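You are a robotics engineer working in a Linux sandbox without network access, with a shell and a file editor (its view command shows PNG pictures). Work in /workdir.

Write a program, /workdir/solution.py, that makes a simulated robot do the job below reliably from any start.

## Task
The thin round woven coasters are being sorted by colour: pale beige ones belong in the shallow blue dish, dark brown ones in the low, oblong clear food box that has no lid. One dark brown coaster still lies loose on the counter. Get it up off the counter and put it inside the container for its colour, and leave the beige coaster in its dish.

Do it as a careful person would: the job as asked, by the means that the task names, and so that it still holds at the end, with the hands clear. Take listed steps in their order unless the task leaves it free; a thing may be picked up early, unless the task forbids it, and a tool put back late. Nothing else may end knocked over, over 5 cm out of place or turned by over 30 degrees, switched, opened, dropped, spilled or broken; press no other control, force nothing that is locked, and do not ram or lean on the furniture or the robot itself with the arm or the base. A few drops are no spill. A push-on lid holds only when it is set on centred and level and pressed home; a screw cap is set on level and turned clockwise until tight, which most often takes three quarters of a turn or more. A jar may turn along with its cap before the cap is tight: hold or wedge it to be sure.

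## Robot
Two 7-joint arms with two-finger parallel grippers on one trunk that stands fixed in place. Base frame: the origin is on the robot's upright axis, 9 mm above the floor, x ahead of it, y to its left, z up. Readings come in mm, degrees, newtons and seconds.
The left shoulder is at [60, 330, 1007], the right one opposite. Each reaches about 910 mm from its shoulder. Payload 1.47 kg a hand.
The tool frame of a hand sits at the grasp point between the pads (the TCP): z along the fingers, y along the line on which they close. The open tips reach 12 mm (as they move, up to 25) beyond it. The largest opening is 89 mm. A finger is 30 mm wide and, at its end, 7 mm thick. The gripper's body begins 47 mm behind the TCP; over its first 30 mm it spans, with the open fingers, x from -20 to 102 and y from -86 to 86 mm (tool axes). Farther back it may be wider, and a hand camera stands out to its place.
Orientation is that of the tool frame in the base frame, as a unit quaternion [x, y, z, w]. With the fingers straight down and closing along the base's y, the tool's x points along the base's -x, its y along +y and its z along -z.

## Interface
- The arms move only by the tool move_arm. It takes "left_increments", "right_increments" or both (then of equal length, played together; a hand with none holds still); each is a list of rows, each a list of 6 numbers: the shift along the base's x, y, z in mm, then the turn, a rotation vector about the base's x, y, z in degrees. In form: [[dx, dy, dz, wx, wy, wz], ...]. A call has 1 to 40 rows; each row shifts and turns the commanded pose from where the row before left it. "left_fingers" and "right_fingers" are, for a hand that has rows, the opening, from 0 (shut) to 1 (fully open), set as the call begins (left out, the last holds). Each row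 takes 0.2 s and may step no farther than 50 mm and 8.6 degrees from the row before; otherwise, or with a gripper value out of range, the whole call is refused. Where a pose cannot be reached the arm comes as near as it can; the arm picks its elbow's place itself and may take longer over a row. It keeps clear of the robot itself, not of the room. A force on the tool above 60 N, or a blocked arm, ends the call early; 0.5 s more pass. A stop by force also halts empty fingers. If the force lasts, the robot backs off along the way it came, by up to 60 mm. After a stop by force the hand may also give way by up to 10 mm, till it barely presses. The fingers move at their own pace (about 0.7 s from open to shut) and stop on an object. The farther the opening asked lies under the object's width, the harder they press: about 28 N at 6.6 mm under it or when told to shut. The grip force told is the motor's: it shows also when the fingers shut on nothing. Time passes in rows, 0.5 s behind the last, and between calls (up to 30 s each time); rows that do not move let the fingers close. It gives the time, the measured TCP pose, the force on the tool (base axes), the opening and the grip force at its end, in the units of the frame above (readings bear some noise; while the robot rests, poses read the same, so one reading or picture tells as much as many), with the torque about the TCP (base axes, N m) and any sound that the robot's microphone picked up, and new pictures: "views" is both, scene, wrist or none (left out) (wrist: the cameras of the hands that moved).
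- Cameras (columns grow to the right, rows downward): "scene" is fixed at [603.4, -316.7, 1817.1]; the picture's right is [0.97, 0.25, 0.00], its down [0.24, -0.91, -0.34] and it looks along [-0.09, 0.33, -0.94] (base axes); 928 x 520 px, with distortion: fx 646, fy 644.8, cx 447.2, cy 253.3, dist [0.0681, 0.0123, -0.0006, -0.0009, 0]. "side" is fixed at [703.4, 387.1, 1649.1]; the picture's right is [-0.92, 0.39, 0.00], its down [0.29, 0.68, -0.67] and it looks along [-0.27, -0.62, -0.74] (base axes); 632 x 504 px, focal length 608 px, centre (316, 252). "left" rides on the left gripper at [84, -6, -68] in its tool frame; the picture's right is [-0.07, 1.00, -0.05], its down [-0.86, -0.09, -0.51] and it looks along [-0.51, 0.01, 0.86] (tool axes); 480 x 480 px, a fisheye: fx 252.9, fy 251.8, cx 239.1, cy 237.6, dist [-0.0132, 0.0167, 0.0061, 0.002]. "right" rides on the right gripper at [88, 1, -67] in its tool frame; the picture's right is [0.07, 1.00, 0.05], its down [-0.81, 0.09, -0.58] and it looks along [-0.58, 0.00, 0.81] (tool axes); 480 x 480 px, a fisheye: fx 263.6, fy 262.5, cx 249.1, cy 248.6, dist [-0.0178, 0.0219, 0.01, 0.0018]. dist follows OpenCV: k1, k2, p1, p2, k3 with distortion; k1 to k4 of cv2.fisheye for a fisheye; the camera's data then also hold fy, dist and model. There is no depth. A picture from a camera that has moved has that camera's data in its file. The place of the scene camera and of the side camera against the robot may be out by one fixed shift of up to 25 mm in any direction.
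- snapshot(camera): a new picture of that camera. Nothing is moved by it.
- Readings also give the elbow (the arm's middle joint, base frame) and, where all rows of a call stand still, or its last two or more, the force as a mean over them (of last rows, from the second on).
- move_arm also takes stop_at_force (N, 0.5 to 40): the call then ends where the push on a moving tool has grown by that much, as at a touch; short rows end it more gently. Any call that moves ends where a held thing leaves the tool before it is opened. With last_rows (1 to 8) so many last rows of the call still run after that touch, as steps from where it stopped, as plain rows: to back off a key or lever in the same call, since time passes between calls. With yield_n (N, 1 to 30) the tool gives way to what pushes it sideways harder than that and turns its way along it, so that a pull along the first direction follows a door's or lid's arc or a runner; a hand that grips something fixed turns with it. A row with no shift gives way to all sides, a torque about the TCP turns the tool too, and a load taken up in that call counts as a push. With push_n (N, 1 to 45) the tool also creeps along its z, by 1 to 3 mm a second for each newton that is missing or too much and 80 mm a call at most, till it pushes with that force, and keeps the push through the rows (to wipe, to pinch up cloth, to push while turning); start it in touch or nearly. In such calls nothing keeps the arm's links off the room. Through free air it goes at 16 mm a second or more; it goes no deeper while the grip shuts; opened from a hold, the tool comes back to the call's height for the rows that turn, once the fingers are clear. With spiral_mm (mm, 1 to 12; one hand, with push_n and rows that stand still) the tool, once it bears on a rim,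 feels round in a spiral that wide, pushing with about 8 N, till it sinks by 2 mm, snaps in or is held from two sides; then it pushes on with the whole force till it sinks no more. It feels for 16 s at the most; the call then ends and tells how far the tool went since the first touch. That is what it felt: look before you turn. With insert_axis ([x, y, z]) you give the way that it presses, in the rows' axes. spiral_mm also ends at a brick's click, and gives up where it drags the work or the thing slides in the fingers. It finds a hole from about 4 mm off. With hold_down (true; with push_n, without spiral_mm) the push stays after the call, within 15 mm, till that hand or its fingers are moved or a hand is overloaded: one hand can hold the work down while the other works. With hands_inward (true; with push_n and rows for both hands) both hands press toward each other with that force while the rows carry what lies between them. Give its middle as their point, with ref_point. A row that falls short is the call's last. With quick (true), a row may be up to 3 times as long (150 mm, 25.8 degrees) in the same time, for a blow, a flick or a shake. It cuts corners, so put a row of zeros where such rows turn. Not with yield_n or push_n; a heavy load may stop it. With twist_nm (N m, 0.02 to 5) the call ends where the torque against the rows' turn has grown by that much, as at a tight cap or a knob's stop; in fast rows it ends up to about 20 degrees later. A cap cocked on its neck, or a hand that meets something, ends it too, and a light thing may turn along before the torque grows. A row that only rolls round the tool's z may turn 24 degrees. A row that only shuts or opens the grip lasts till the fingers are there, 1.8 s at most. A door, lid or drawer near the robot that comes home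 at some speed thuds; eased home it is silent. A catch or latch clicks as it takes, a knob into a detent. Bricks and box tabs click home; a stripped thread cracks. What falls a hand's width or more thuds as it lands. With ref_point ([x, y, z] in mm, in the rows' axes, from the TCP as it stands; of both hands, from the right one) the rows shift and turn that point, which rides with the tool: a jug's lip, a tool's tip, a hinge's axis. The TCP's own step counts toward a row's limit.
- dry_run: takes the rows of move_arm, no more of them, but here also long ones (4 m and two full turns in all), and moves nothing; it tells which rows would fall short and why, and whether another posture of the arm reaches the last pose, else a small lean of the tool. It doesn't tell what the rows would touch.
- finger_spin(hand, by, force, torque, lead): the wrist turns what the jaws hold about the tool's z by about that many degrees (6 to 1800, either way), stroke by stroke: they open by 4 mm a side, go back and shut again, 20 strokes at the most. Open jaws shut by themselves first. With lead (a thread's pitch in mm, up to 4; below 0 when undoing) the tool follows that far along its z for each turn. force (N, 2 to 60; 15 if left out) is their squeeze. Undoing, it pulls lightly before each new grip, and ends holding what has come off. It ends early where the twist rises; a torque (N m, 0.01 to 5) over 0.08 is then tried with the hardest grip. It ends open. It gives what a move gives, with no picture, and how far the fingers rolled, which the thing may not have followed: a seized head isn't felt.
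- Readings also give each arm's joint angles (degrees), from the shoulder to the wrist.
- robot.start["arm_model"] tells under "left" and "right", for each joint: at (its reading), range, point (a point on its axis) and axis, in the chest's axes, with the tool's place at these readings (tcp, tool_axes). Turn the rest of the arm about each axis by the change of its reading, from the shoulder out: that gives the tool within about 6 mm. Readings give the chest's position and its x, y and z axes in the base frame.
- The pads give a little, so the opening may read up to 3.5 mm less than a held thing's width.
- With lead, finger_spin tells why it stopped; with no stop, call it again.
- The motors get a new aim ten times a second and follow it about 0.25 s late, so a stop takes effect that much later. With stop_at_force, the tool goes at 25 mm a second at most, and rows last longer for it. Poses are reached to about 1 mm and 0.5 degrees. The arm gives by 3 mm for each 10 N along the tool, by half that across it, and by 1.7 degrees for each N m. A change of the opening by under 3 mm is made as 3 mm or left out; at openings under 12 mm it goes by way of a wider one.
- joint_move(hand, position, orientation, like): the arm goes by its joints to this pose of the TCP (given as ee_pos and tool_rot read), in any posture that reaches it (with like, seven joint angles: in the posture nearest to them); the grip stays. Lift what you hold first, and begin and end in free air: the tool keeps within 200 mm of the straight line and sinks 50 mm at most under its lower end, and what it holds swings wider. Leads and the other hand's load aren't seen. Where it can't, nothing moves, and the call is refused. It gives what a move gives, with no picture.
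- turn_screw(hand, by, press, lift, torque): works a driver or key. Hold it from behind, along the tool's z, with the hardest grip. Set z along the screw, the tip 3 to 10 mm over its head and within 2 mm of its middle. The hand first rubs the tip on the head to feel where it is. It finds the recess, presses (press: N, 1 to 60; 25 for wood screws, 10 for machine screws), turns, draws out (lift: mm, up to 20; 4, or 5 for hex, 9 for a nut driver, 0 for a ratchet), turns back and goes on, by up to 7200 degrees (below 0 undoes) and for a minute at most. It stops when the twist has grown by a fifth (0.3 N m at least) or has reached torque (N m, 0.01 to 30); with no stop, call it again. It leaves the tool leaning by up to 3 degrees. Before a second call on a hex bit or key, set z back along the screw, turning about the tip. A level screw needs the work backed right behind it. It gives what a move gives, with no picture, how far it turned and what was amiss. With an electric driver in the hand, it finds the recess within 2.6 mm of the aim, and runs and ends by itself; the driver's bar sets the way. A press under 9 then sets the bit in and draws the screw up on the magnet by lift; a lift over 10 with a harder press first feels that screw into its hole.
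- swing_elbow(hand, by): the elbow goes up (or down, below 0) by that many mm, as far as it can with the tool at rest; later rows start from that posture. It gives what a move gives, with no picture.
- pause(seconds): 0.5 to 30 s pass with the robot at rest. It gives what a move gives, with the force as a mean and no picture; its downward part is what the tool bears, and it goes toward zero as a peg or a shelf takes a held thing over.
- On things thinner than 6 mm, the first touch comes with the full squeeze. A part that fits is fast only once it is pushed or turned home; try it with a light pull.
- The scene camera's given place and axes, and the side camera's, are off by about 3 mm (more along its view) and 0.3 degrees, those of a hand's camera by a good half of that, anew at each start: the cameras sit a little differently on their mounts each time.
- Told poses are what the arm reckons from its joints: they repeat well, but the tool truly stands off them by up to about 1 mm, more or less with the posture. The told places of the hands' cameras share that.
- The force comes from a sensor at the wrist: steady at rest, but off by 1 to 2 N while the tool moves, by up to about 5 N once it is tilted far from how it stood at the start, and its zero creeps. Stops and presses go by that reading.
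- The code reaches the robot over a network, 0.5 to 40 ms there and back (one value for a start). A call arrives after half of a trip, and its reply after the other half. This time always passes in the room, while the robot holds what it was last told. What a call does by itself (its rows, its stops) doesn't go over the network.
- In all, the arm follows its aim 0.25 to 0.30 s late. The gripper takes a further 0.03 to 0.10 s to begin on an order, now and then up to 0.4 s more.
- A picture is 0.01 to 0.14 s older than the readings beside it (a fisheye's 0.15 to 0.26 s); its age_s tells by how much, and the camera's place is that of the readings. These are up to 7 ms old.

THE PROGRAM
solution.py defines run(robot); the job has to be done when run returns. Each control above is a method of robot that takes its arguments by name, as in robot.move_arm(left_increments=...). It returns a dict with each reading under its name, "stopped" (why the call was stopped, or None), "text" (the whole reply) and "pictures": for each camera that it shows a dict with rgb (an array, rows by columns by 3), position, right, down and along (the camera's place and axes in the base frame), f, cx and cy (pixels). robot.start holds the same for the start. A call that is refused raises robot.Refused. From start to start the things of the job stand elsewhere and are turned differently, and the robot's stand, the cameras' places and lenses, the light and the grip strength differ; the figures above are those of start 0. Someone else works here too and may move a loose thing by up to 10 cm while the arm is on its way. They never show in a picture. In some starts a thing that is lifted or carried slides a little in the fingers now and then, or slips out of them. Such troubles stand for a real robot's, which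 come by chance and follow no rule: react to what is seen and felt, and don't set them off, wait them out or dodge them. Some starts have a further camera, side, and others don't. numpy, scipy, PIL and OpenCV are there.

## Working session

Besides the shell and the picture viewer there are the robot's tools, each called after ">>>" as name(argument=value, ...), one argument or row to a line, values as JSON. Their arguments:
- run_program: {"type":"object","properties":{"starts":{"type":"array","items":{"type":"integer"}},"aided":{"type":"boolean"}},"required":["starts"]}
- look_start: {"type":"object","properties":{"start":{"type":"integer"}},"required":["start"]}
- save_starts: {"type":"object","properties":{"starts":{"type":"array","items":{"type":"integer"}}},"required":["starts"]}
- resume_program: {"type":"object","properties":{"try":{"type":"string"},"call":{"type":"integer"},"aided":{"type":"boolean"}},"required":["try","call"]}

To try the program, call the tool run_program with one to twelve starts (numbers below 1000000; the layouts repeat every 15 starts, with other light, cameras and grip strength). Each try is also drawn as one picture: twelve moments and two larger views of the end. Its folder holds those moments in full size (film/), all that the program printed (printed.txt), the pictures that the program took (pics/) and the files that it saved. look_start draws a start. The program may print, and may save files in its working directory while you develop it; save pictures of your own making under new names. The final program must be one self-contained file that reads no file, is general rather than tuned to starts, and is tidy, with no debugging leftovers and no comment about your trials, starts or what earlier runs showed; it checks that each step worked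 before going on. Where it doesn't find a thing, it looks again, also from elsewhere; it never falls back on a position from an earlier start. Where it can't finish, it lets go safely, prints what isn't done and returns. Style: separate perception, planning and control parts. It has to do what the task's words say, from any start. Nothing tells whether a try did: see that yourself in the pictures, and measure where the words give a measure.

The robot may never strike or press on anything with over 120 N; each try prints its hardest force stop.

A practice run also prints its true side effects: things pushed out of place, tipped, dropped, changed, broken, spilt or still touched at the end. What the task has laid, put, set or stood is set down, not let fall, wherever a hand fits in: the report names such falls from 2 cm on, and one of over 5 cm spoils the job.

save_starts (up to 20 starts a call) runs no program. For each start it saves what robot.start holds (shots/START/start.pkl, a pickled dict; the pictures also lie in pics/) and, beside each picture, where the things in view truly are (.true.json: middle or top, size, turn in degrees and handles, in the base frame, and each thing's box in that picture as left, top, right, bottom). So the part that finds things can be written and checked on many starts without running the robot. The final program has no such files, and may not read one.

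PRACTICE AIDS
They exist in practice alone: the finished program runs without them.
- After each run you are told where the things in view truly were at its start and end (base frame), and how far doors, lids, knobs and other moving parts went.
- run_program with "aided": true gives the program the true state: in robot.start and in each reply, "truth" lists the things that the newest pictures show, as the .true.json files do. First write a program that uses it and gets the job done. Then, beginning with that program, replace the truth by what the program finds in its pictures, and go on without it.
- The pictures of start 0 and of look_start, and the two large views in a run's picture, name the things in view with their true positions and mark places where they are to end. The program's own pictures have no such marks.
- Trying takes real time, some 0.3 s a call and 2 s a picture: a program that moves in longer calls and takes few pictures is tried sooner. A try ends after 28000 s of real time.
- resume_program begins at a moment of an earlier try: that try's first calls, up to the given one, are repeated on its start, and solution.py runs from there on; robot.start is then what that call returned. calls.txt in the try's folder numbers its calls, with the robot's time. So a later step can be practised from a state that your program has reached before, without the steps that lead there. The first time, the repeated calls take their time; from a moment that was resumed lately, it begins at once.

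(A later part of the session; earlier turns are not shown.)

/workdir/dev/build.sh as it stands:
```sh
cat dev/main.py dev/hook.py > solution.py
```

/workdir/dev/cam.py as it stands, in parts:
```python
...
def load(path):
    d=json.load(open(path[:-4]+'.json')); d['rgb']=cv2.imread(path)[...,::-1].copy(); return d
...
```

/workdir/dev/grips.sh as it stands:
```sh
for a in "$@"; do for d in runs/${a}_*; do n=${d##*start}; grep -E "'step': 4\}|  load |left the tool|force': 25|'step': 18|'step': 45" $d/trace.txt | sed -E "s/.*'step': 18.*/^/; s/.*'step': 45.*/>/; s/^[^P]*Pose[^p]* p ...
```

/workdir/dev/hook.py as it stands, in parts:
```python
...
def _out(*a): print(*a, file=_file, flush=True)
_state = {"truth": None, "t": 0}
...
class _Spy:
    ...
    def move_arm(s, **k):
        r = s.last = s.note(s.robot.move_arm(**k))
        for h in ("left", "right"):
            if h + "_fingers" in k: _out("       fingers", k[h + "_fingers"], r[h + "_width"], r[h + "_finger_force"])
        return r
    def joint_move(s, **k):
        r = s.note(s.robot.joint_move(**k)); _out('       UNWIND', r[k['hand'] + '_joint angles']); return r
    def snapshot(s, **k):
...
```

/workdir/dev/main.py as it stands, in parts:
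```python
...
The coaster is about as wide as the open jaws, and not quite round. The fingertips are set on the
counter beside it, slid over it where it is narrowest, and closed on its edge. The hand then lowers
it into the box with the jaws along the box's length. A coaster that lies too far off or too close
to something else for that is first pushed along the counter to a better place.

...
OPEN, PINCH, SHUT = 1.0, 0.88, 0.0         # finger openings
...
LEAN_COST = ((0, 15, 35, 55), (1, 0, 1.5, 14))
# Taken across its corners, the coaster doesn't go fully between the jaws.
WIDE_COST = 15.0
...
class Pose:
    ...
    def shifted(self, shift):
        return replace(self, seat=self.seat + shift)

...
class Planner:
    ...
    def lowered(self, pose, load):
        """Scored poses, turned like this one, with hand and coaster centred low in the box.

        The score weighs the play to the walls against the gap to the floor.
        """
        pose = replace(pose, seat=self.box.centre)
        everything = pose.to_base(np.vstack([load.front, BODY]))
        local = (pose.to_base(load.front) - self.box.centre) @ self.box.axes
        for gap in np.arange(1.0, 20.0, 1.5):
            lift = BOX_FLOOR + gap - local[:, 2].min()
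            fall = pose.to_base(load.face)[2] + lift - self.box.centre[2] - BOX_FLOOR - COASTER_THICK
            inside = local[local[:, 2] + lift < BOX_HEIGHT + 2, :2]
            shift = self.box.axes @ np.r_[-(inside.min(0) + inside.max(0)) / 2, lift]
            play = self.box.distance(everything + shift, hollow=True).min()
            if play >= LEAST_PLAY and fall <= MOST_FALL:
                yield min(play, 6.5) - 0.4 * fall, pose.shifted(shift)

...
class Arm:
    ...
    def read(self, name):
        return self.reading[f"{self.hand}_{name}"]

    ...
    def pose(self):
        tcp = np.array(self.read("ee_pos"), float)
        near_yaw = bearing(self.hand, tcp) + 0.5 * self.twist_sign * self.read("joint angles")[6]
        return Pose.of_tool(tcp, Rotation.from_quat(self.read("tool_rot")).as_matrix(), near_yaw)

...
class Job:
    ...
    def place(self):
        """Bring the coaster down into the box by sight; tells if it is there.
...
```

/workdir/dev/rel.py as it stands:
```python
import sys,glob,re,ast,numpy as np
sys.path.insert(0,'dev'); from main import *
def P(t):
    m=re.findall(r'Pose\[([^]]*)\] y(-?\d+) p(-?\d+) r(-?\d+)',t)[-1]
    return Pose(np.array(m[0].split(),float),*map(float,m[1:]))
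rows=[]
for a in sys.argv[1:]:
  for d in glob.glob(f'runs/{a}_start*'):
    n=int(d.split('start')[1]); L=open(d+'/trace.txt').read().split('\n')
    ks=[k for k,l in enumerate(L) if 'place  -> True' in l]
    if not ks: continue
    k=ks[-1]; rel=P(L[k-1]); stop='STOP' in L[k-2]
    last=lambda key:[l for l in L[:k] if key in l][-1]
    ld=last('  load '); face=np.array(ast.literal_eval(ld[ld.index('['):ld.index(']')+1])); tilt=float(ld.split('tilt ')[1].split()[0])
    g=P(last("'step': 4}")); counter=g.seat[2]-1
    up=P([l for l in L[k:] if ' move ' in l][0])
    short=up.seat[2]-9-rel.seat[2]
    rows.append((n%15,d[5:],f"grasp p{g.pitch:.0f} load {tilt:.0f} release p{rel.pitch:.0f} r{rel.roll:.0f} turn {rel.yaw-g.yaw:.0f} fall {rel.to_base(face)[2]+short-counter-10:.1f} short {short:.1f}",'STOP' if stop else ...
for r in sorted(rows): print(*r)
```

```bash
cd /workdir && python3 - <<'E'
s=open('dev/main.py').read()
s=s.replace('yield min(play, 6.5) - 0.4 * fall, pose.shifted(shift)','yield min(play, 6.5) - np.interp(fall, *FALL_COST), pose.shifted(shift)')
s=s.replace('''# Taken across its corners,''','''# Let go at a slant, the coaster still tips down: by how much at its middle, and what that takes off.
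FALL_COST = ((0, 17, 30), (0, 7, 22))
# Taken across its corners,''')
s=s.replace('''counter beside it, slid over it where it is narrowest, and closed on its edge. The hand then lowers
it into the box with the jaws along the box's length. A coaster that lies too far off or too close
to something else for that is first pushed along the counter to a better place.''','''counter beside it, slid over it where it is narrowest, and closed on its edge. The hand rocks to work
it up between the pads, then lowers it into the box with the jaws along the box's length. A coaster
that lies too far off or too close to something else for that is first pushed along the counter to a
better place.''')
open('dev/main.py','w').write(s)
E
awk 'length>110' dev/main.py; sh dev/build.sh; python3 dev/falltest.py 048_start221 048_start230 | head -20; python3 -m pyflakes dev/main.py
```

```text
048_start221 left [-8.5   0.    6.47] 25.0 chosen 30.0 4.0
  28.9 y-90 p30.0 r4.0 reach 16 bend 64 [(4.2, 17.4), (4.8, 18.9), (6.1, 20.4), (6.9, 21.9), (6.9, 23.4)]
  28.6 y-90 p25.0 r8.0 reach 15 bend 63 [(3.3, 16.1), (4.2, 17.6), (4.6, 19.1), (5.3, 20.6), (6.1, 22.1)]
  22.1 y-90 p35.0 r0.0 reach 17 bend 66 [(4.0, 19.2), (5.0, 20.7), (6.1, 22.2), (7.1, 23.7), (7.2, 25.2)]
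  21.0 y-90 p30.0 r8.0 reach 22 bend 58 [(3.7, 19.4), (4.5, 20.9), (5.0, 22.4), (5.7, 23.9), (6.5, 25.4)]
  19.1 y-90 p35.0 r4.0 reach 23 bend 59 [(3.4, 19.8), (4.8, 21.3), (6.0, 22.8), (7.2, 24.3), (7.2, 25.8)]
  12.9 y-90 p40.0 r0.0 reach 25 bend 61 [(3.2, 21.4), (4.3, 22.9), (5.4, 24.4), (6.5, 25.9), (7.6, 27.4)]
  9.4 y-90 p35.0 r8.0 reach 29 bend 54 [(3.5, 22.8), (4.4, 24.3), (5.0, 25.8), (5.9, 27.3), (6.3, 28.8)]
  9.4 y-90 p15.0 r14.0 reach 15 bend 62 [(3.0, 22.0), (3.7, 23.5), (4.4, 25.0), (5.3, 26.5), (5.9, 28.0)]
048_start230 left [-5.58  0.    0.24] 10.0 chosen 10.0 4.0
  35.2 y-94 p5.0 r4.0 reach 17 bend 76 [(3.2, 12.7), (4.0, 14.2), (5.2, 15.7), (5.6, 17.2), (6.9, 18.7)]
  34.8 y86 p0.0 r-4.0 reach 10 bend 81 [(3.3, 11.9), (4.1, 13.4), (5.4, 14.9), (6.3, 16.4), (7.2, 17.9)]
  34.7 y-94 p10.0 r0.0 reach 21 bend 75 [(3.9, 14.3), (4.8, 15.8), (5.8, 17.3), (6.7, 18.8), (7.0, 20.3)]
  33.7 y-94 p10.0 r4.0 reach 30 bend 69 [(3.5, 14.9), (4.6, 16.4), (5.8, 17.9), (6.8, 19.4), (7.0, 20.9)]
  33.2 y-94 p15.0 r0.0 reach 34 bend 68 [(3.1, 14.9), (4.3, 16.4), (5.1, 17.9), (6.1, 19.4), (6.9, 20.9)]
  31.6 y-94 p15.0 r4.0 reach 42 bend 63 [(3.7, 17.0), (4.9, 18.5), (6.0, 20.0), (6.9, 21.5), (6.9, 23.0)]
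  31.6 y-94 p0.0 r8.0 reach 12 bend 77 [(3.1, 13.9), (4.0, 15.4), (4.6, 16.9), (5.0, 18.4), (5.8, 19.9)]
  31.5 y-94 p5.0 r8.0 reach 25 bend 69 [(3.9, 16.2), (4.4, 17.7), (4.9, 19.2), (6.1, 20.7), (6.7, 22.2)]
python3.13: No module named pyflakes
```

>>> run_program(
  starts=[231,232,233,234,235,236,237,238,239,240,241,242],
  aided=true,
)

```text
start 231: the program ran to its end; ended at 87 s after 45 calls; force stops 0; side effects: none; picture: runs/049_start231/film.png
truly, at the start (base frame, mm): woven coaster middle [653.0, 214.0, 924.0], turned -168.0 degrees; foodbox top [706.0, 35.0, 925.0], turned -52.0 degrees; food box middle [706.0, 35.0, 953.0], turned -52.0 degrees
truly, at the end (base frame, mm): woven coaster middle [710.0, 27.0, 928.0], turned 161.0 degrees; foodbox top [706.0, 35.0, 925.0], turned -52.0 degrees; woven coaster middle [656.0, 488.0, 934.0], turned -84.0 degrees; shallow dish middle [656.0, 488.0, 936.0], turned -84.0 degrees
The dark coaster has been set down in the food box.

start 232: the program ran to its end; ended at 90 s after 50 calls; force stops 0; side effects: none; picture: runs/049_start232/film.png
truly, at the start (base frame, mm): woven coaster middle [623.0, 135.0, 921.0], turned 84.0 degrees; foodbox top [612.0, -32.0, 922.0], turned 59.0 degrees; food box middle [612.0, -32.0, 951.0], turned 59.0 degrees
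truly, at the end (base frame, mm): woven coaster middle [610.0, -32.0, 925.0], turned 27.0 degrees; foodbox top [612.0, -32.0, 922.0], turned 59.0 degrees; woven coaster middle [740.0, 392.0, 932.0], turned -95.0 degrees; shallow dish middle [740.0, 392.0, 933.0], turned -95.0 degrees
The dark coaster has been set down in the food box.

start 233: the program ran to its end; ended at 120 s after 69 calls; force stops 0; side effects: none; picture: runs/049_start233/film.png
truly, at the start (base frame, mm): woven coaster middle [642.0, 152.0, 919.0], turned -29.0 degrees; foodbox top [693.0, -129.0, 920.0], turned -59.0 degrees
truly, at the end (base frame, mm): woven coaster middle [691.0, -131.0, 923.0], turned -48.0 degrees; foodbox top [693.0, -129.0, 920.0], turned -59.0 degrees; food box middle [693.0, -129.0, 948.0], turned -59.0 degrees
The dark coaster has been set down in the food box.

start 234: the program ran to its end; ended at 88 s after 46 calls; force stops 0; side effects: none; picture: runs/049_start234/film.png
truly, at the start (base frame, mm): woven coaster middle [779.0, 96.0, 932.0], turned -124.0 degrees; foodbox top [641.0, -143.0, 933.0], turned -150.0 degrees; food box middle [641.0, -143.0, 962.0], turned -150.0 degrees
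truly, at the end (base frame, mm): woven coaster middle [642.0, -140.0, 936.0], turned 155.0 degrees; foodbox top [641.0, -143.0, 933.0], turned -150.0 degrees; food box middle [641.0, -143.0, 962.0], turned -150.0 degrees
truly, parts that move: blender pulse button slides from 0 (shut) to 4 (open) mm: -0 at the start, -0 to -0 on the way, -0 at the end
The dark coaster has been set down in the food box.

start 235: the program ran to its end; ended at 83 s after 45 calls; force stops 0; side effects: none; picture: runs/049_start235/film.png
truly, at the start (base frame, mm): woven coaster middle [811.0, 138.0, 922.0], turned -75.0 degrees; foodbox top [692.0, -116.0, 923.0], turned 76.0 degrees; food box middle [692.0, -116.0, 951.0], turned 76.0 degrees
truly, at the end (base frame, mm): woven coaster middle [691.0, -116.0, 926.0], turned -93.0 degrees; foodbox top [692.0, -116.0, 923.0], turned 76.0 degrees; food box middle [692.0, -116.0, 951.0], turned 76.0 degrees
The dark coaster has been set down in the food box.

start 236: the program ran to its end; ended at 97 s after 47 calls; force stops 0; side effects: none; picture: runs/049_start236/film.png
truly, at the start (base frame, mm): woven coaster middle [679.0, 104.0, 931.0], turned -176.0 degrees; foodbox top [711.0, -35.0, 932.0], turned -180.0 degrees
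truly, at the end (base frame, mm): woven coaster middle [710.0, -35.0, 935.0], turned -169.0 degrees; foodbox top [711.0, -35.0, 932.0], turned -180.0 degrees
The dark coaster has been set down in the food box.

start 237: the program ran to its end; ended at 82 s after 44 calls; force stops 0; side effects: none; picture: runs/049_start237/film.png
truly, at the start (base frame, mm): woven coaster middle [625.0, 212.0, 932.0], turned -180.0 degrees; foodbox top [624.0, -13.0, 933.0], turned -150.0 degrees; food box middle [624.0, -13.0, 961.0], turned -150.0 degrees
truly, at the end (base frame, mm): woven coaster middle [623.0, -15.0, 936.0], turned 131.0 degrees; foodbox top [624.0, -13.0, 933.0], turned -150.0 degrees; back left burner knob middle [541.0, -511.0, 837.0], turned to 0.0 degrees (shut 0.0, open 180.0)
truly, parts that move: back left burner knob turns from 0 (shut) to 180 (open) degrees: 0 at the start, 0 to 0 on the way, 0 at the end
The dark coaster has been set down in the food box.

start 238: the program ran to its end; ended at 158 s after 83 calls; force stops 0; side effects: none; picture: runs/049_start238/film.png
truly, at the start (base frame, mm): woven coaster middle [604.0, 152.0, 926.0], turned -122.0 degrees; foodbox top [623.0, -4.0, 927.0], turned 5.0 degrees; food box middle [623.0, -4.0, 955.0], turned 5.0 degrees
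truly, at the end (base frame, mm): woven coaster middle [621.0, -3.0, 930.0], turned -141.0 degrees; foodbox top [623.0, -4.0, 927.0], turned 5.0 degrees; woven coaster middle [666.0, 450.0, 936.0], turned -86.0 degrees; shallow dish middle [666.0, 450.0, 937.0], turned -86.0 degrees
The dark coaster has been set down in the food box.

start 239: the program ran to its end; ended at 100 s after 57 calls; force stops 0; side effects: none; picture: runs/049_start239/film.png
truly, at the start (base frame, mm): woven coaster middle [641.0, 94.0, 931.0], turned 95.0 degrees; foodbox top [729.0, -178.0, 932.0], turned 30.0 degrees
truly, at the end (base frame, mm): woven coaster middle [735.0, -173.0, 935.0], turned 19.0 degrees; foodbox top [729.0, -178.0, 932.0], turned 30.0 degrees; food box middle [729.0, -178.0, 961.0], turned 30.0 degrees
The dark coaster has been set down in the food box.

start 240: the program ran to its end; ended at 78 s after 46 calls; force stops 0; side effects: none; picture: runs/049_start240/film.png
truly, at the start (base frame, mm): woven coaster middle [762.0, -27.0, 914.0], turned -79.0 degrees; foodbox top [571.0, -172.0, 915.0], turned 126.0 degrees; food box middle [571.0, -172.0, 944.0], turned 126.0 degrees
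truly, at the end (base frame, mm): woven coaster middle [569.0, -172.0, 918.0], turned -88.0 degrees; foodbox top [571.0, -172.0, 915.0], turned 126.0 degrees; food box middle [571.0, -172.0, 944.0], turned 126.0 degrees
The dark coaster has been set down in the food box.

start 241: the program ran to its end; ended at 82 s after 44 calls; force stops 0; side effects: none; picture: runs/049_start241/film.png
truly, at the start (base frame, mm): woven coaster middle [600.0, 250.0, 932.0], turned 128.0 degrees; foodbox top [668.0, 96.0, 933.0], turned -173.0 degrees; food box middle [668.0, 96.0, 961.0], turned -173.0 degrees
truly, at the end (base frame, mm): woven coaster middle [669.0, 100.0, 936.0], turned 41.0 degrees; foodbox top [668.0, 96.0, 933.0], turned -173.0 degrees; woven coaster middle [699.0, 495.0, 942.0], turned -85.0 degrees; shallow dish middle [699.0, 495.0, 944.0], turned -85.0 degrees; back left burner knob middle [544.0, -475.0, 837.0], turned to 0.0 degrees (shut 0.0, open 180.0); food box middle [668.0, 96.0, 961.0], turned -173.0 degrees
truly, parts that move: back left burner knob turns from 0 (shut) to 180 (open) degrees: 0 at the start, 0 to 0 on the way, 0 at the end
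The dark coaster has been set down in the food box.

start 242: the program ran to its end; ended at 83 s after 46 calls; force stops 0; side effects: none; picture: runs/049_start242/film.png
truly, at the start (base frame, mm): woven coaster middle [682.0, 147.0, 928.0], turned 30.0 degrees; foodbox top [762.0, -87.0, 929.0], turned -116.0 degrees
truly, at the end (base frame, mm): woven coaster middle [761.0, -87.0, 932.0], turned -37.0 degrees; foodbox top [762.0, -87.0, 929.0], turned -116.0 degrees
The dark coaster has been set down in the food box.
```

```bash
cd /workdir && python3 dev/sum.py 049; sh dev/grips.sh 049; python3 dev/rel.py 049; cp dev/main.py dev/main_v11.py; cp dev/main.py solution.py; grep -n -i -E "truth|open\(|pickle|start [0-9]" solution.py
```

```text
049_start231 L6 l survey pick place free  end[ 4. -8.  3.] | 
049_start232 L7 l survey pick place free  end[-2.  0.  3.] | 
049_start233 L8 r survey pick STOP: the held thing left the tool; the comma place! put_back pick track! place free  coaster[642.0, 152.0]->[662.0, 47.0] end[-2. -2.  3.] | 
049_start234 L9 l survey pick place free  end[1. 3. 3.] | 
049_start235 L10 l survey pick place free  end[-1.  0.  3.] | 
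049_start236 L11 rl survey pick place free  end[-1.  0.  3.] | 
049_start237 L12 l survey pick place free  end[-1. -2.  3.] | 
049_start238 L13 l survey pick STOP: the held thing left the tool; the comma place! put_back pick! put_back pick place free  coaster[604.0, 152.0]->[614.0, 123.0] end[-2.  1.  3.] | 
049_start239 L14 r survey pick! put_back pick track! place free  coaster[641.0, 94.0]->[688.0, 11.0] end[6. 5. 3.] | 
049_start240 L0 r survey pick track! place free  end[-2.  0.  3.] | 
049_start241 L1 l survey pick place free  end[1. 4. 3.] | 
049_start242 L2 r survey pick track! place free  end[-1.  0.  3.] | 
L0 049_start240 | p30 (50..20T) 6.6@25 (50..20T) 7.6@25 (50..20T) 6.6@30 (50..20T) 7.4@30 ^ 7.3@30 > 6.1@30 ^ 
L1 049_start241 | p5 (40..-5T) 4.0@5 (40..-5T) 8.8@0 (40..-5T) 12.4@5 ^ 12.3@5 > 12.6@5 ^ 
L2 049_start242 | p35 (50..25T) 6.6@30 (50..25T) 7.2@30 (50..25T) 8.0@30 (50..25T) 8.8@30 ^ 8.0@30 > 7.6@35 ^ 
L6 049_start231 | p15 (30..-5T) 6.2@10 (30..-5T) 5.0@10 (30..-5T) 7.3@5 (30..-5T) 9.0@5 ^ 9.0@5 > 8.9@5 ^ 
L7 049_start232 | p0 (15..-5T) 5.4@0 (15..-5T) 5.6@5 (15..-5T) 5.8@5 (15..-5T) 5.8@5 (15..-5T) 5.6@5 (15..-5T) 5.7@5 (15..-5T) 6.2@5 ^ 6.3@5 > 6.3@5 ^ 
L8 049_start233 | p30 (45..20T) 7.7@25 (45..20T) 8.8@25 (45..20T) 8.2@30 (45..20T) 8.5@30 ^ SLIP | p15 (25..10T) 4.3@15 (25..10T) 5.6@20 (25..10T) 5.3@20 (25..10T) 5.1@20 (25..10T) 7.6@15 ^ 7.8@15 > 7.5@15 ^ 
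L9 049_start234 | p35 (60..25T) 6.0@35 (60..25T) 7.3@35 (60..25T) 8.7@35 (60..25T) 8.9@35 ^ 8.4@35 > 10.5@35 ^ 
L10 049_start235 | p35 (50..25T) 5.0@35 (50..25T) 6.3@35 (50..25T) 7.4@35 (50..25T) 7.0@35 ^ 7.3@35 > 5.8@35 ^ 
L11 049_start236 | p35 (60..10T) 6.2@30 (60..10T) 6.9@25 (60..10T) 7.8@25 (60..10T) 9.2@25 ^ 8.5@25 > 8.6@25 ^ 
L12 049_start237 | p5 (40..-5T) 7.5@0 (40..-5T) 6.3@5 (40..-5T) 11.6@5 ^ 7.8@10 > 8.1@10 ^ 
L13 049_start238 | p20 (40..5T) 5.2@15 (40..5T) 6.1@15 (40..5T) 9.7@15 (40..5T) 10.3@15 ^ SLIP | p0 (15..-5T) 5.6@-0 ^ | p0 (30..-5T) 8.3@-0 (30..-5T) 5.7@5 (30..-5T) 7.7@5 (30..-5T) 10.7@5 ^ 10.3@5 > 5.6@5 ^ 
L14 049_start239 ^ | p25 (45..10T) 4.7@20 (45..10T) 8.6@20 (45..10T) 8.3@25 (45..10T) 8.0@25 ^ 7.7@25 > 8.0@25 ^ 
0 049_start240 grasp p30 load 30 release p15 r-0 turn -9 fall 13.0 short 0.6 
1 049_start241 grasp p5 load 5 release p0 r0 turn -89 fall 15.9 short 0.0 
2 049_start242 grasp p35 load 35 release p20 r0 turn -67 fall 11.9 short -2.0 
6 049_start231 grasp p15 load 5 release p10 r-4 turn -33 fall 14.7 short -0.6 
7 049_start232 grasp p0 load 5 release p5 r-0 turn -60 fall 9.6 short -0.7 
8 049_start233 grasp p15 load 15 release p5 r-0 turn -22 fall 11.8 short 0.1 
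9 049_start234 grasp p35 load 35 release p20 r0 turn -81 fall 17.4 short 0.5 
10 049_start235 grasp p35 load 35 release p25 r-0 turn -18 fall 14.1 short -0.6 
11 049_start236 grasp p35 load 25 release p30 r0 turn 7 fall 16.3 short -0.6 
12 049_start237 grasp p5 load 10 release p5 r0 turn -50 fall 12.8 short 0.4 
13 049_start238 grasp p0 load 5 release p0 r-0 turn 13 fall 9.4 short -0.1 
14 049_start239 grasp p25 load 25 release p10 r4 turn -75 fall 12.3 short -0.5 
```

```bash
cd /workdir && sed -n '/left the tool/,$p' runs/049_start238/trace.txt | cut -c1-260 | head -70
```

```text
       STOP stopped in row 9 (left hand): the held thing left the tool; the commanded pose is now the measured one [([612.5, 104.5, 1027.4], [-0.2, 0.6, -0.2], [-0.08, -0.04, -0.01])]
  64.1 move (Pose[ 610.8  118.2 1016. ] y-85 p0 r4) -> False [0.00s]
  64.1 place  -> False [0.17s]
       fingers 1.0 88.9 0.0
  65.7 put_back  -> None [0.00s]
  68.6 move (Pose[ 532.2  149.3 1016.2] y-21 p15 r0) -> True [0.00s]
       true coaster [614.0, 123.0, 926.0] tilt 0
       true box [623.0, -4.0, 927.0] 5.0
  68.6 find_coaster  -> [615.26, 123.05, 928.76] [0.02s]
       hand left
  68.6 choose  -> Pose[631.1 150.9 923.1] y60 p0 r0 [0.52s]
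  72.5 move (Pose[ 631.1  150.9 1006.1] y60 p0 r0) -> True [0.00s]
       true coaster [614.0, 123.0, 926.0] tilt 0
       true box [623.0, -4.0, 927.0] 5.0
  72.5 find_coaster  -> [614.03, 124.93, 928.95] [0.02s]
  72.5 approach  -> Pose[630.3 152.5 923.1] y59 p0 r0 [0.37s]
  76.6 move (Pose[630.3 152.5 935.1] y59 p0 r0){'stop_at_force': 4} -> True [0.00s]
       STOP stopped in row 8 (left hand): the force on the tool changed by as much as was asked; the commanded pose now li [([638.3, 165.2, 935.2], [-0.4, 0.1, 0.7], [-0.02, -0.06, 0.01])]
  78.8 move (Pose[630.3 152.5 911.1] y59 p0 r0){'step': 2, 'stop_at_force': 3} -> False [0.00s]
       true coaster [614.0, 123.0, 926.0] tilt 0
       true box [623.0, -4.0, 927.0] 5.0
  78.8 track_coaster  -> ([613.56, 124.68, 928.86], [0.0, 0.0, 1.0]) [0.00s]
  79.9 move (Pose[630.7 152.3 924.2] y59 p0 r0) -> True [0.00s]
  82.2 move (Pose[611.8 121.7 924.2] y59 p0 r0){'step': 4} -> True [0.00s]
  83.0 move (Pose[611.8 121.7 922.2] y59 p0 r0) -> True [0.00s]
       fingers 0.88 88.5 26.3
  85.3 move (Pose[611.8 121.7 924.2] y59 p0 r0) -> True [0.00s]
  88.9 move (Pose[611.8 121.7 924.2] y59 p0 r0, Pose[611.8 121.7 924.2] y59 p15 r0, Pose[611.8 121.7 924.2] y59 p-5 r0, Pose[611.8 121.7 924.2] y59 p15 r0, Pose[611.8 121.7 924.2] y59 p-5 r0, Pose[611.8 121.7 924.2] y59 p0 r0, Pose[611.8 121.7 932.2] y59 p0 r0
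       true coaster [612.0, 122.0, 934.0] tilt 0
       true box [623.0, -4.0, 927.0] 5.0
  88.9 track_coaster  -> ([611.78, 123.04, 937.34], [0.01, 0.0, 1.0]) [0.09s]
       load [-13.36, 0.0, 6.33] tilt -0.0 hold 5.67 w 88.5 camera [-0.13, 2.03, 0.03]
  88.9 pick  -> False [0.15s]
       fingers 1.0 88.9 0.2
  90.6 put_back  -> None [0.00s]
  92.2 move (Pose[ 611.8  121.4 1006.6] y60 p-0 r0){'step': 18} -> True [0.00s]
  96.0 move (Pose[ 532.3  151.5 1016.3] y-21 p15 r0) -> True [0.01s]
       true coaster [612.0, 122.0, 926.0] tilt 0
       true box [623.0, -4.0, 927.0] 5.0
  96.0 find_coaster  -> [613.25, 121.48, 928.79] [0.02s]
       hand left
  96.0 choose  -> Pose[617.8 153.2 923.2] y82 p0 r0 [0.49s]
 100.3 move (Pose[ 617.8  153.2 1006.2] y82 p0 r0) -> True [0.00s]
       true coaster [612.0, 122.0, 926.0] tilt 0
       true box [623.0, -4.0, 927.0] 5.0
 100.3 find_coaster  -> [612.52, 123.8, 928.27] [0.02s]
 100.3 approach  -> Pose[616.9 155.5 923.2] y82 p0 r0 [0.36s]
 104.4 move (Pose[616.9 155.5 935.2] y82 p0 r0){'stop_at_force': 4} -> True [0.00s]
       STOP stopped in row 8 (left hand): the force on the tool changed by as much as was asked; the commanded pose now li [([619.4, 170.2, 935.4], [-0.1, -0.2, 0.1], [0.03, -0.01, 0.0])]
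 106.5 move (Pose[616.9 155.5 911.2] y82 p0 r0){'step': 2, 'stop_at_force': 3} -> False [0.00s]
       true coaster [612.0, 122.0, 926.0] tilt 0
       true box [623.0, -4.0, 927.0] 5.0
 106.5 track_coaster  -> ([612.61, 123.71, 929.26], [0.0, 0.0, 1.0]) [0.00s]
 107.5 move (Pose[617.4 155.4 924.3] y82 p0 r-0) -> True [0.00s]
 109.9 move (Pose[612.1 120.2 924.3] y82 p0 r0){'step': 4} -> True [0.00s]
 110.6 move (Pose[612.1 120.2 922.3] y82 p0 r0) -> True [0.00s]
       fingers 0.88 88.5 23.8
 112.9 move (Pose[612.1 120.2 924.3] y82 p0 r0) -> True [0.00s]
 118.0 move (Pose[612.1 120.2 924.3] y82 p0 r0, Pose[612.1 120.2 924.3] y82 p30 r0, Pose[612.1 120.2 924.3] y82 p-5 r0, Pose[612.1 120.2 924.3] y82 p30 r0, Pose[612.1 120.2 924.3] y82 p-5 r0, Pose[612.1 120.2 924.3] y82 p0 r0, Pose[612.1 120.2 932.3] y82 p0 r0
       true coaster [613.0, 123.0, 936.0] tilt 1
       true box [623.0, -4.0, 927.0] 5.0
 118.0 track_coaster  -> ([613.21, 126.08, 940.6], [0.0, -0.0, 1.0]) [0.09s]
       load [-9.88, -0.0, 3.67] tilt -0.0 hold 8.33 w 88.5 camera [-0.13, 1.68, -0.04]
 123.6 move (Pose[612.1 120.2 924.3] y82 p0 r0, Pose[612.1 120.2 924.3] y82 p30 r0, Pose[612.1 120.2 924.3] y82 p-5 r0, Pose[612.1 120.2 924.3] y82 p30 r0, Pose[612.1 120.2 924.3] y82 p-5 r0, Pose[612.1 120.2 924.3] y82 p0 r0, Pose[612.1 120.2 932.3] y82 p0 r0
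       true coaster [613.0, 122.0, 937.0] tilt 2
       true box [623.0, -4.0, 927.0] 5.0
 123.6 track_coaster  -> ([612.44, 121.64, 938.14], [0.01, 0.09, 1.0]) [0.09s]
       load [-13.21, -0.0, 6.38] tilt 5.0 hold 5.75 w 88.5 camera [-0.13, 1.95, -0.04]
 129.2 move (Pose[612.1 120.2 924.3] y82 p0 r0, Pose[612.1 120.2 924.3] y82 p30 r0, Pose[612.1 120.2 924.3] y82 p-5 r0, Pose[612.1 120.2 924.3] y82 p30 r0, Pose[612.1 120.2 924.3] y82 p-5 r0, Pose[612.1 120.2 924.3] y82 p0 r0, Pose[612.1 120.2 932.3] y82 p0 r0
       true coaster [612.0, 123.0, 937.0] tilt 3
```

>>> run_program(
  starts=[1000,1001,1002,1003,1004,1005,1006,1007,1008,1009,1010,1011],
)

```text
start 1000: the program ran to its end; ended at 85 s after 46 calls; force stops 0; side effects: none; picture: runs/050_start1000/film.png
truly, at the start (base frame, mm): woven coaster middle [811.0, 138.0, 922.0], turned -75.0 degrees; foodbox top [692.0, -116.0, 923.0], turned 76.0 degrees; food box middle [692.0, -116.0, 951.0], turned 76.0 degrees
truly, at the end (base frame, mm): woven coaster middle [691.0, -117.0, 926.0], turned -93.0 degrees; foodbox top [692.0, -116.0, 923.0], turned 76.0 degrees; food box middle [692.0, -116.0, 951.0], turned 76.0 degrees
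The dark coaster has been set down in the food box.

start 1001: the program ran to its end; ended at 96 s after 45 calls; force stops 0; side effects: none; picture: runs/050_start1001/film.png
truly, at the start (base frame, mm): woven coaster middle [679.0, 104.0, 931.0], turned -176.0 degrees; foodbox top [711.0, -35.0, 932.0], turned -180.0 degrees
truly, at the end (base frame, mm): woven coaster middle [710.0, -35.0, 935.0], turned -168.0 degrees; foodbox top [711.0, -35.0, 932.0], turned -180.0 degrees
The dark coaster has been set down in the food box.

start 1002: the program ran to its end; ended at 96 s after 49 calls; force stops 0; side effects: none; picture: runs/050_start1002/film.png
truly, at the start (base frame, mm): woven coaster middle [625.0, 212.0, 932.0], turned -180.0 degrees; foodbox top [624.0, -13.0, 933.0], turned -150.0 degrees; food box middle [624.0, -13.0, 961.0], turned -150.0 degrees
truly, at the end (base frame, mm): woven coaster middle [622.0, -16.0, 936.0], turned 132.0 degrees; foodbox top [624.0, -13.0, 933.0], turned -150.0 degrees; back left burner knob middle [541.0, -511.0, 837.0], turned to 0.0 degrees (shut 0.0, open 180.0)
truly, parts that move: back left burner knob turns from 0 (shut) to 180 (open) degrees: 0 at the start, 0 to 0 on the way, 0 at the end
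The dark coaster has been set down in the food box.

start 1003: the program ran to its end; ended at 79 s after 44 calls; force stops 0; side effects: none; picture: runs/050_start1003/film.png
truly, at the start (base frame, mm): woven coaster middle [604.0, 152.0, 926.0], turned -122.0 degrees; foodbox top [623.0, -4.0, 927.0], turned 5.0 degrees; food box middle [623.0, -4.0, 955.0], turned 5.0 degrees
truly, at the end (base frame, mm): woven coaster middle [624.0, -1.0, 930.0], turned -164.0 degrees; foodbox top [623.0, -4.0, 927.0], turned 5.0 degrees; woven coaster middle [666.0, 450.0, 936.0], turned -86.0 degrees; shallow dish middle [666.0, 450.0, 937.0], turned -86.0 degrees
The dark coaster has been set down in the food box.

start 1004: the program ran to its end; ended at 85 s after 46 calls; force stops 0; side effects: none; picture: runs/050_start1004/film.png
truly, at the start (base frame, mm): woven coaster middle [641.0, 94.0, 931.0], turned 95.0 degrees; foodbox top [729.0, -178.0, 932.0], turned 30.0 degrees
truly, at the end (base frame, mm): woven coaster middle [736.0, -173.0, 935.0], turned -4.0 degrees; foodbox top [729.0, -178.0, 932.0], turned 30.0 degrees; food box middle [729.0, -178.0, 961.0], turned 30.0 degrees
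The dark coaster has been set down in the food box.

start 1005: the program ran to its end; ended at 80 s after 47 calls; force stops 0; side effects: none; picture: runs/050_start1005/film.png
truly, at the start (base frame, mm): woven coaster middle [762.0, -27.0, 914.0], turned -79.0 degrees; foodbox top [571.0, -172.0, 915.0], turned 126.0 degrees; food box middle [571.0, -172.0, 944.0], turned 126.0 degrees; clothes brush middle [350.0, 909.0, 976.0], turned -16.0 degrees; cooking oil bottle middle [751.0, 762.0, 1077.0], turned -75.0 degrees
truly, at the end (base frame, mm): woven coaster middle [569.0, -170.0, 918.0], turned -88.0 degrees; foodbox top [571.0, -172.0, 915.0], turned 126.0 degrees; food box middle [571.0, -172.0, 944.0], turned 126.0 degrees
The dark coaster has been set down in the food box.

start 1006: the program ran to its end; ended at 91 s after 45 calls; force stops 0; side effects: none; picture: runs/050_start1006/film.png
truly, at the start (base frame, mm): woven coaster middle [600.0, 250.0, 932.0], turned 128.0 degrees; foodbox top [668.0, 96.0, 933.0], turned -173.0 degrees; food box middle [668.0, 96.0, 961.0], turned -173.0 degrees
truly, at the end (base frame, mm): woven coaster middle [677.0, 99.0, 936.0], turned 41.0 degrees; foodbox top [668.0, 96.0, 933.0], turned -173.0 degrees; woven coaster middle [699.0, 495.0, 942.0], turned -85.0 degrees; shallow dish middle [699.0, 495.0, 944.0], turned -85.0 degrees; back left burner knob middle [544.0, -475.0, 837.0], turned to 0.0 degrees (shut 0.0, open 180.0); food box middle [668.0, 96.0, 961.0], turned -173.0 degrees
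truly, parts that move: back left burner knob turns from 0 (shut) to 180 (open) degrees: 0 at the start, 0 to 0 on the way, 0 at the end
The dark coaster has been set down in the food box.

start 1007: the program ran to its end; ended at 242 s after 137 calls; force stops 0; side effects: none; picture: runs/050_start1007/film.png
truly, at the start (base frame, mm): woven coaster middle [682.0, 147.0, 928.0], turned 30.0 degrees; foodbox top [762.0, -87.0, 929.0], turned -116.0 degrees
truly, at the end (base frame, mm): woven coaster middle [763.0, -88.0, 932.0], turned 8.0 degrees; foodbox top [762.0, -87.0, 929.0], turned -116.0 degrees
The dark coaster has been set down in the food box.

start 1008: the program ran to its end; ended at 83 s after 43 calls; force stops 0; side effects: none; picture: runs/050_start1008/film.png
truly, at the start (base frame, mm): woven coaster middle [597.0, 258.0, 918.0], turned -171.0 degrees; foodbox top [648.0, -18.0, 919.0], turned -106.0 degrees
truly, at the end (base frame, mm): woven coaster middle [647.0, -18.0, 922.0], turned -117.0 degrees; foodbox top [648.0, -18.0, 919.0], turned -106.0 degrees; woven coaster middle [627.0, 397.0, 928.0], turned -88.0 degrees; shallow dish middle [627.0, 397.0, 930.0], turned -88.0 degrees; back left burner knob middle [471.0, -502.0, 823.0], turned to 0.0 degrees (shut 0.0, open 180.0)
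truly, parts that move: back left burner knob turns from 0 (shut) to 180 (open) degrees: 0 at the start, 0 to 0 on the way, 0 at the end
The dark coaster has been set down in the food box.

start 1009: the program ran to its end; ended at 99 s after 57 calls; force stops 0; side effects: none; picture: runs/050_start1009/film.png
truly, at the start (base frame, mm): woven coaster middle [680.0, 101.0, 932.0], turned 69.0 degrees; foodbox top [750.0, -74.0, 933.0], turned -37.0 degrees
truly, at the end (base frame, mm): woven coaster middle [755.0, -80.0, 936.0], turned 87.0 degrees; foodbox top [750.0, -74.0, 933.0], turned -37.0 degrees; woven coaster middle [744.0, 366.0, 942.0], turned -89.0 degrees; shallow dish middle [744.0, 366.0, 944.0], turned -89.0 degrees
The dark coaster has been set down in the food box.

start 1010: the program ran to its end; ended at 124 s after 65 calls; force stops 0; side effects: none; picture: runs/050_start1010/film.png
truly, at the start (base frame, mm): woven coaster middle [607.0, 144.0, 925.0], turned -92.0 degrees; foodbox top [596.0, -119.0, 926.0], turned -4.0 degrees; food box middle [596.0, -119.0, 955.0], turned -4.0 degrees
truly, at the end (base frame, mm): woven coaster middle [597.0, -117.0, 929.0], turned -127.0 degrees; foodbox top [596.0, -119.0, 926.0], turned -4.0 degrees; food box middle [596.0, -119.0, 955.0], turned -4.0 degrees; woven coaster middle [708.0, 385.0, 936.0], turned -90.0 degrees; shallow dish middle [708.0, 385.0, 937.0], turned -90.0 degrees
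The dark coaster has been set down in the food box.

start 1011: the program ran to its end; ended at 82 s after 43 calls; force stops 0; side effects: none; picture: runs/050_start1011/film.png
truly, at the start (base frame, mm): woven coaster middle [653.0, 214.0, 924.0], turned -168.0 degrees; foodbox top [706.0, 35.0, 925.0], turned -52.0 degrees
truly, at the end (base frame, mm): woven coaster middle [710.0, 28.0, 928.0], turned 162.0 degrees; foodbox top [706.0, 35.0, 925.0], turned -52.0 degrees; woven coaster middle [656.0, 488.0, 934.0], turned -84.0 degrees; shallow dish middle [656.0, 488.0, 936.0], turned -84.0 degrees; back left burner knob middle [524.0, -519.0, 829.0], turned to 0.0 degrees (shut 0.0, open 180.0)
truly, parts that move: back left burner knob turns from 0 (shut) to 180 (open) degrees: 0 at the start, 0 to 0 on the way, 0 at the end
The dark coaster has been set down in the food box.
```

```bash
cd /workdir && python3 - <<'E'
import pickle
L=pickle.load(open('runs/049_start238/log.pkl','rb'))
for r in L: print(r.get('time'),r.get('left_width'),r.get('left_finger_force'))
E
cut -c1-200 runs/050_start1007/calls.txt | head -150
```

```text
13.3 88.9 0.0
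13.3 88.9 0.0
13.3 88.9 0.0
13.3 88.9 0.0
20.1 88.9 0.0
22.0 88.9 0.0
24.5 88.9 0.1
31.0 88.9 0.0
43.0 88.5 25.9
48.5 88.5 26.0
54.1 88.5 26.5
59.7 88.5 25.7
68.6 88.9 0.0
72.5 88.9 0.1
78.8 88.9 0.1
88.9 88.5 5.6
96.0 88.9 0.1
100.3 88.9 0.0
106.5 88.9 0.1
118.0 88.5 23.8
123.6 88.5 23.3
129.2 87.8 23.3
134.7 87.8 22.7
137.8 87.8 22.6
137.8 87.8 22.6
140.8 88.5 23.3
154.8 88.9 0.1
1 6.7 s move_arm
2 13.2 s move_arm
3 13.5 s snapshot
4 13.8 s snapshot
5 13.8 s snapshot
6 13.8 s snapshot
7 19.9 s move_arm
8 20.6 s move_arm
9 20.9 s snapshot
10 23.2 s move_arm
11 23.4 s snapshot
12 25.4 s move_arm
13 25.6 s snapshot
14 29.1 s move_arm
15 31.4 s move_arm
16 31.7 s snapshot
17 32.4 s move_arm
18 35.0 s move_arm
19 35.7 s move_arm
20 37.2 s move_arm
21 38.0 s move_arm
22 42.2 s move_arm
23 42.9 s move_arm
24 43.2 s snapshot
25 47.6 s move_arm
26 47.9 s snapshot
27 52.3 s move_arm
28 52.5 s snapshot
29 57.0 s move_arm
30 57.2 s snapshot
31 58.8 s move_arm
32 61.5 s move_arm
33 63.1 s move_arm
34 65.6 s move_arm
35 65.8 s snapshot
36 68.0 s move_arm
37 68.8 s move_arm
38 69.0 s snapshot
39 72.6 s move_arm
40 74.8 s move_arm
41 75.1 s snapshot
42 75.8 s move_arm
43 78.4 s move_arm
44 79.2 s move_arm
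45 80.8 s move_arm
46 81.5 s move_arm
47 85.8 s move_arm
48 86.5 s move_arm
49 86.8 s snapshot
50 91.1 s move_arm
51 91.4 s snapshot
52 95.9 s move_arm
53 96.1 s snapshot
54 97.5 s move_arm
55 99.2 s move_arm
56 100.9 s move_arm
57 101.1 s snapshot
58 103.7 s move_arm
59 104.0 s snapshot
60 107.8 s move_arm
61 110.3 s move_arm
62 110.5 s snapshot
63 111.3 s move_arm
64 113.6 s move_arm
65 114.4 s move_arm
66 115.9 s move_arm
67 116.6 s move_arm
68 120.9 s move_arm
69 121.6 s move_arm
70 121.9 s snapshot
71 126.2 s move_arm
72 126.5 s snapshot
73 130.9 s move_arm
74 131.2 s snapshot
75 135.7 s move_arm
76 135.9 s snapshot
77 140.4 s move_arm
78 140.7 s snapshot
79 145.2 s move_arm
80 145.4 s snapshot
81 149.8 s move_arm
82 150.1 s snapshot
83 151.9 s move_arm
84 153.2 s move_arm
85 154.8 s move_arm
86 156.3 s move_arm
87 156.6 s snapshot
88 160.5 s move_arm
89 161.3 s move_arm
90 162.0 s move_arm
91 162.2 s snapshot
92 162.5 s snapshot
93 162.5 s snapshot
94 162.6 s snapshot
95 168.2 s move_arm
96 169.0 s move_arm
97 169.2 s snapshot
98 171.4 s move_arm
99 171.6 s snapshot
100 176.0 s move_arm
101 176.7 s move_arm
102 180.8 s move_arm
103 181.1 s snapshot
104 185.5 s move_arm
105 187.7 s move_arm
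106 188.0 s snapshot
107 188.7 s move_arm
108 191.0 s move_arm
109 191.8 s move_arm
110 192.5 s move_arm
111 194.0 s move_arm
112 194.8 s move_arm
113 200.6 s move_arm
114 201.4 s move_arm
115 201.6 s snapshot
116 207.7 s move_arm
117 207.9 s snapshot
118 214.0 s move_arm
119 214.3 s snapshot
120 220.3 s move_arm
121 220.6 s snapshot
122 222.3 s move_arm
123 224.2 s move_arm
124 224.4 s snapshot
125 224.8 s snapshot
126 226.6 s move_arm
127 227.3 s move_arm
128 227.6 s snapshot
129 230.1 s move_arm
130 231.4 s move_arm
131 232.3 s move_arm
132 233.8 s move_arm
133 235.4 s move_arm
134 236.7 s move_arm
135 237.8 s move_arm
136 238.1 s snapshot
137 242.2 s move_arm
```

View /workdir/runs/050_start1007/film.png

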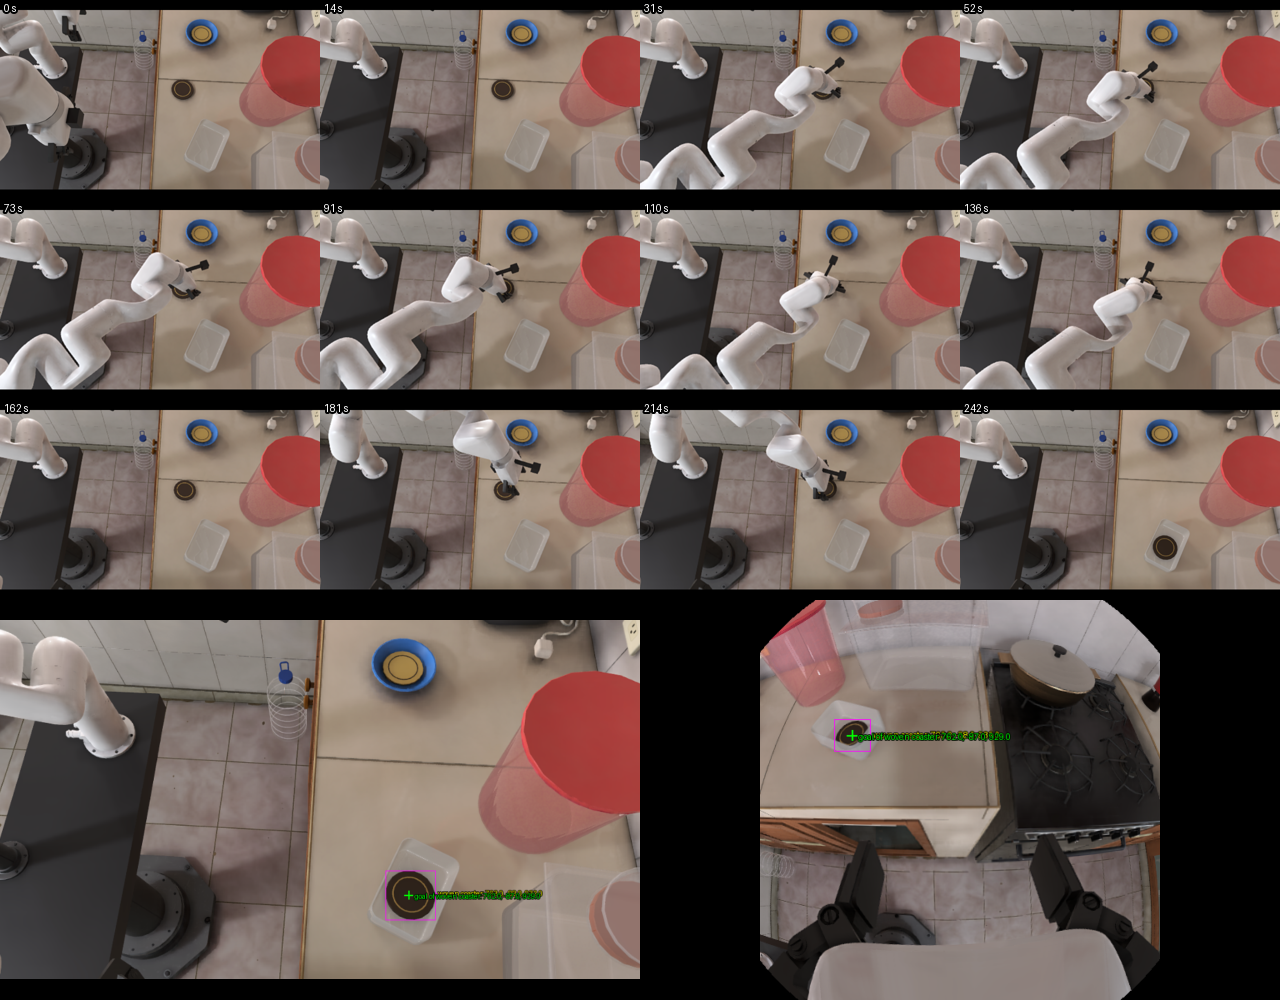

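```bash
cd /workdir && python3 - <<'E'
s=open('dev/hook.py').read()
s=s.replace('''r[h + "_finger_force"])
        return r''','''r[h + "_finger_force"])
            if h + "_fingers" in k: _state[h] = k[h + "_fingers"]
            elif h + "_increments" in k and _state.get(h) == PINCH: _out("       grip", r[h + "_width"], r[h + "_finger_force"], r.get("sound") or "", r[h + "_ee_pos"])
        return r''')
open('dev/hook.py','w').write(s)
E
sh dev/build.sh
```

```text
(no output)
```

>>> run_program(
  starts=[1007,238,233,227,1010],
  aided=true,
)

```text
start 1007: the program ran to its end; ended at 107 s after 56 calls; force stops 0; side effects: none; picture: runs/051_start1007/film.png
truly, at the start (base frame, mm): woven coaster middle [682.0, 147.0, 928.0], turned 30.0 degrees; foodbox top [762.0, -87.0, 929.0], turned -116.0 degrees
truly, at the end (base frame, mm): woven coaster middle [762.0, -87.0, 932.0], turned 30.0 degrees; foodbox top [762.0, -87.0, 929.0], turned -116.0 degrees
truly, parts that move: blender pulse button slides from 0 (shut) to 4 (open) mm: -0 at the start, -0 to -0 on the way, -0 at the end
The dark coaster has been set down in the food box.

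start 238: the program ran to its end; ended at 159 s after 84 calls; force stops 0; side effects: none; picture: runs/051_start238/film.png
truly, at the start (base frame, mm): woven coaster middle [604.0, 152.0, 926.0], turned -122.0 degrees; foodbox top [623.0, -4.0, 927.0], turned 5.0 degrees; food box middle [623.0, -4.0, 955.0], turned 5.0 degrees
truly, at the end (base frame, mm): woven coaster middle [624.0, -3.0, 930.0], turned 151.0 degrees; foodbox top [623.0, -4.0, 927.0], turned 5.0 degrees; woven coaster middle [666.0, 450.0, 936.0], turned -86.0 degrees; shallow dish middle [666.0, 450.0, 937.0], turned -86.0 degrees
The dark coaster has been set down in the food box.

start 233: the program ran to its end; ended at 80 s after 45 calls; force stops 0; side effects: none; picture: runs/051_start233/film.png
truly, at the start (base frame, mm): woven coaster middle [642.0, 152.0, 919.0], turned -29.0 degrees; foodbox top [693.0, -129.0, 920.0], turned -59.0 degrees
truly, at the end (base frame, mm): woven coaster middle [693.0, -130.0, 923.0], turned -25.0 degrees; foodbox top [693.0, -129.0, 920.0], turned -59.0 degrees; food box middle [693.0, -129.0, 948.0], turned -59.0 degrees
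The dark coaster has been set down in the food box.

start 227: the program ran to its end; ended at 86 s after 48 calls; force stops 0; side effects: none; picture: runs/051_start227/film.png
truly, at the start (base frame, mm): woven coaster middle [682.0, 147.0, 928.0], turned 30.0 degrees; foodbox top [762.0, -87.0, 929.0], turned -116.0 degrees
truly, at the end (base frame, mm): woven coaster middle [761.0, -87.0, 932.0], turned -37.0 degrees; foodbox top [762.0, -87.0, 929.0], turned -116.0 degrees
The dark coaster has been set down in the food box.

start 1010: the program ran to its end; ended at 96 s after 51 calls; force stops 0; side effects: none; picture: runs/051_start1010/film.png
truly, at the start (base frame, mm): woven coaster middle [607.0, 144.0, 925.0], turned -92.0 degrees; foodbox top [596.0, -119.0, 926.0], turned -4.0 degrees; food box middle [596.0, -119.0, 955.0], turned -4.0 degrees
truly, at the end (base frame, mm): woven coaster middle [604.0, -120.0, 929.0], turned -150.0 degrees; foodbox top [596.0, -119.0, 926.0], turned -4.0 degrees; food box middle [596.0, -119.0, 955.0], turned -4.0 degrees; woven coaster middle [708.0, 385.0, 936.0], turned -90.0 degrees; shallow dish middle [708.0, 385.0, 937.0], turned -90.0 degrees
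The dark coaster has been set down in the food box.
```

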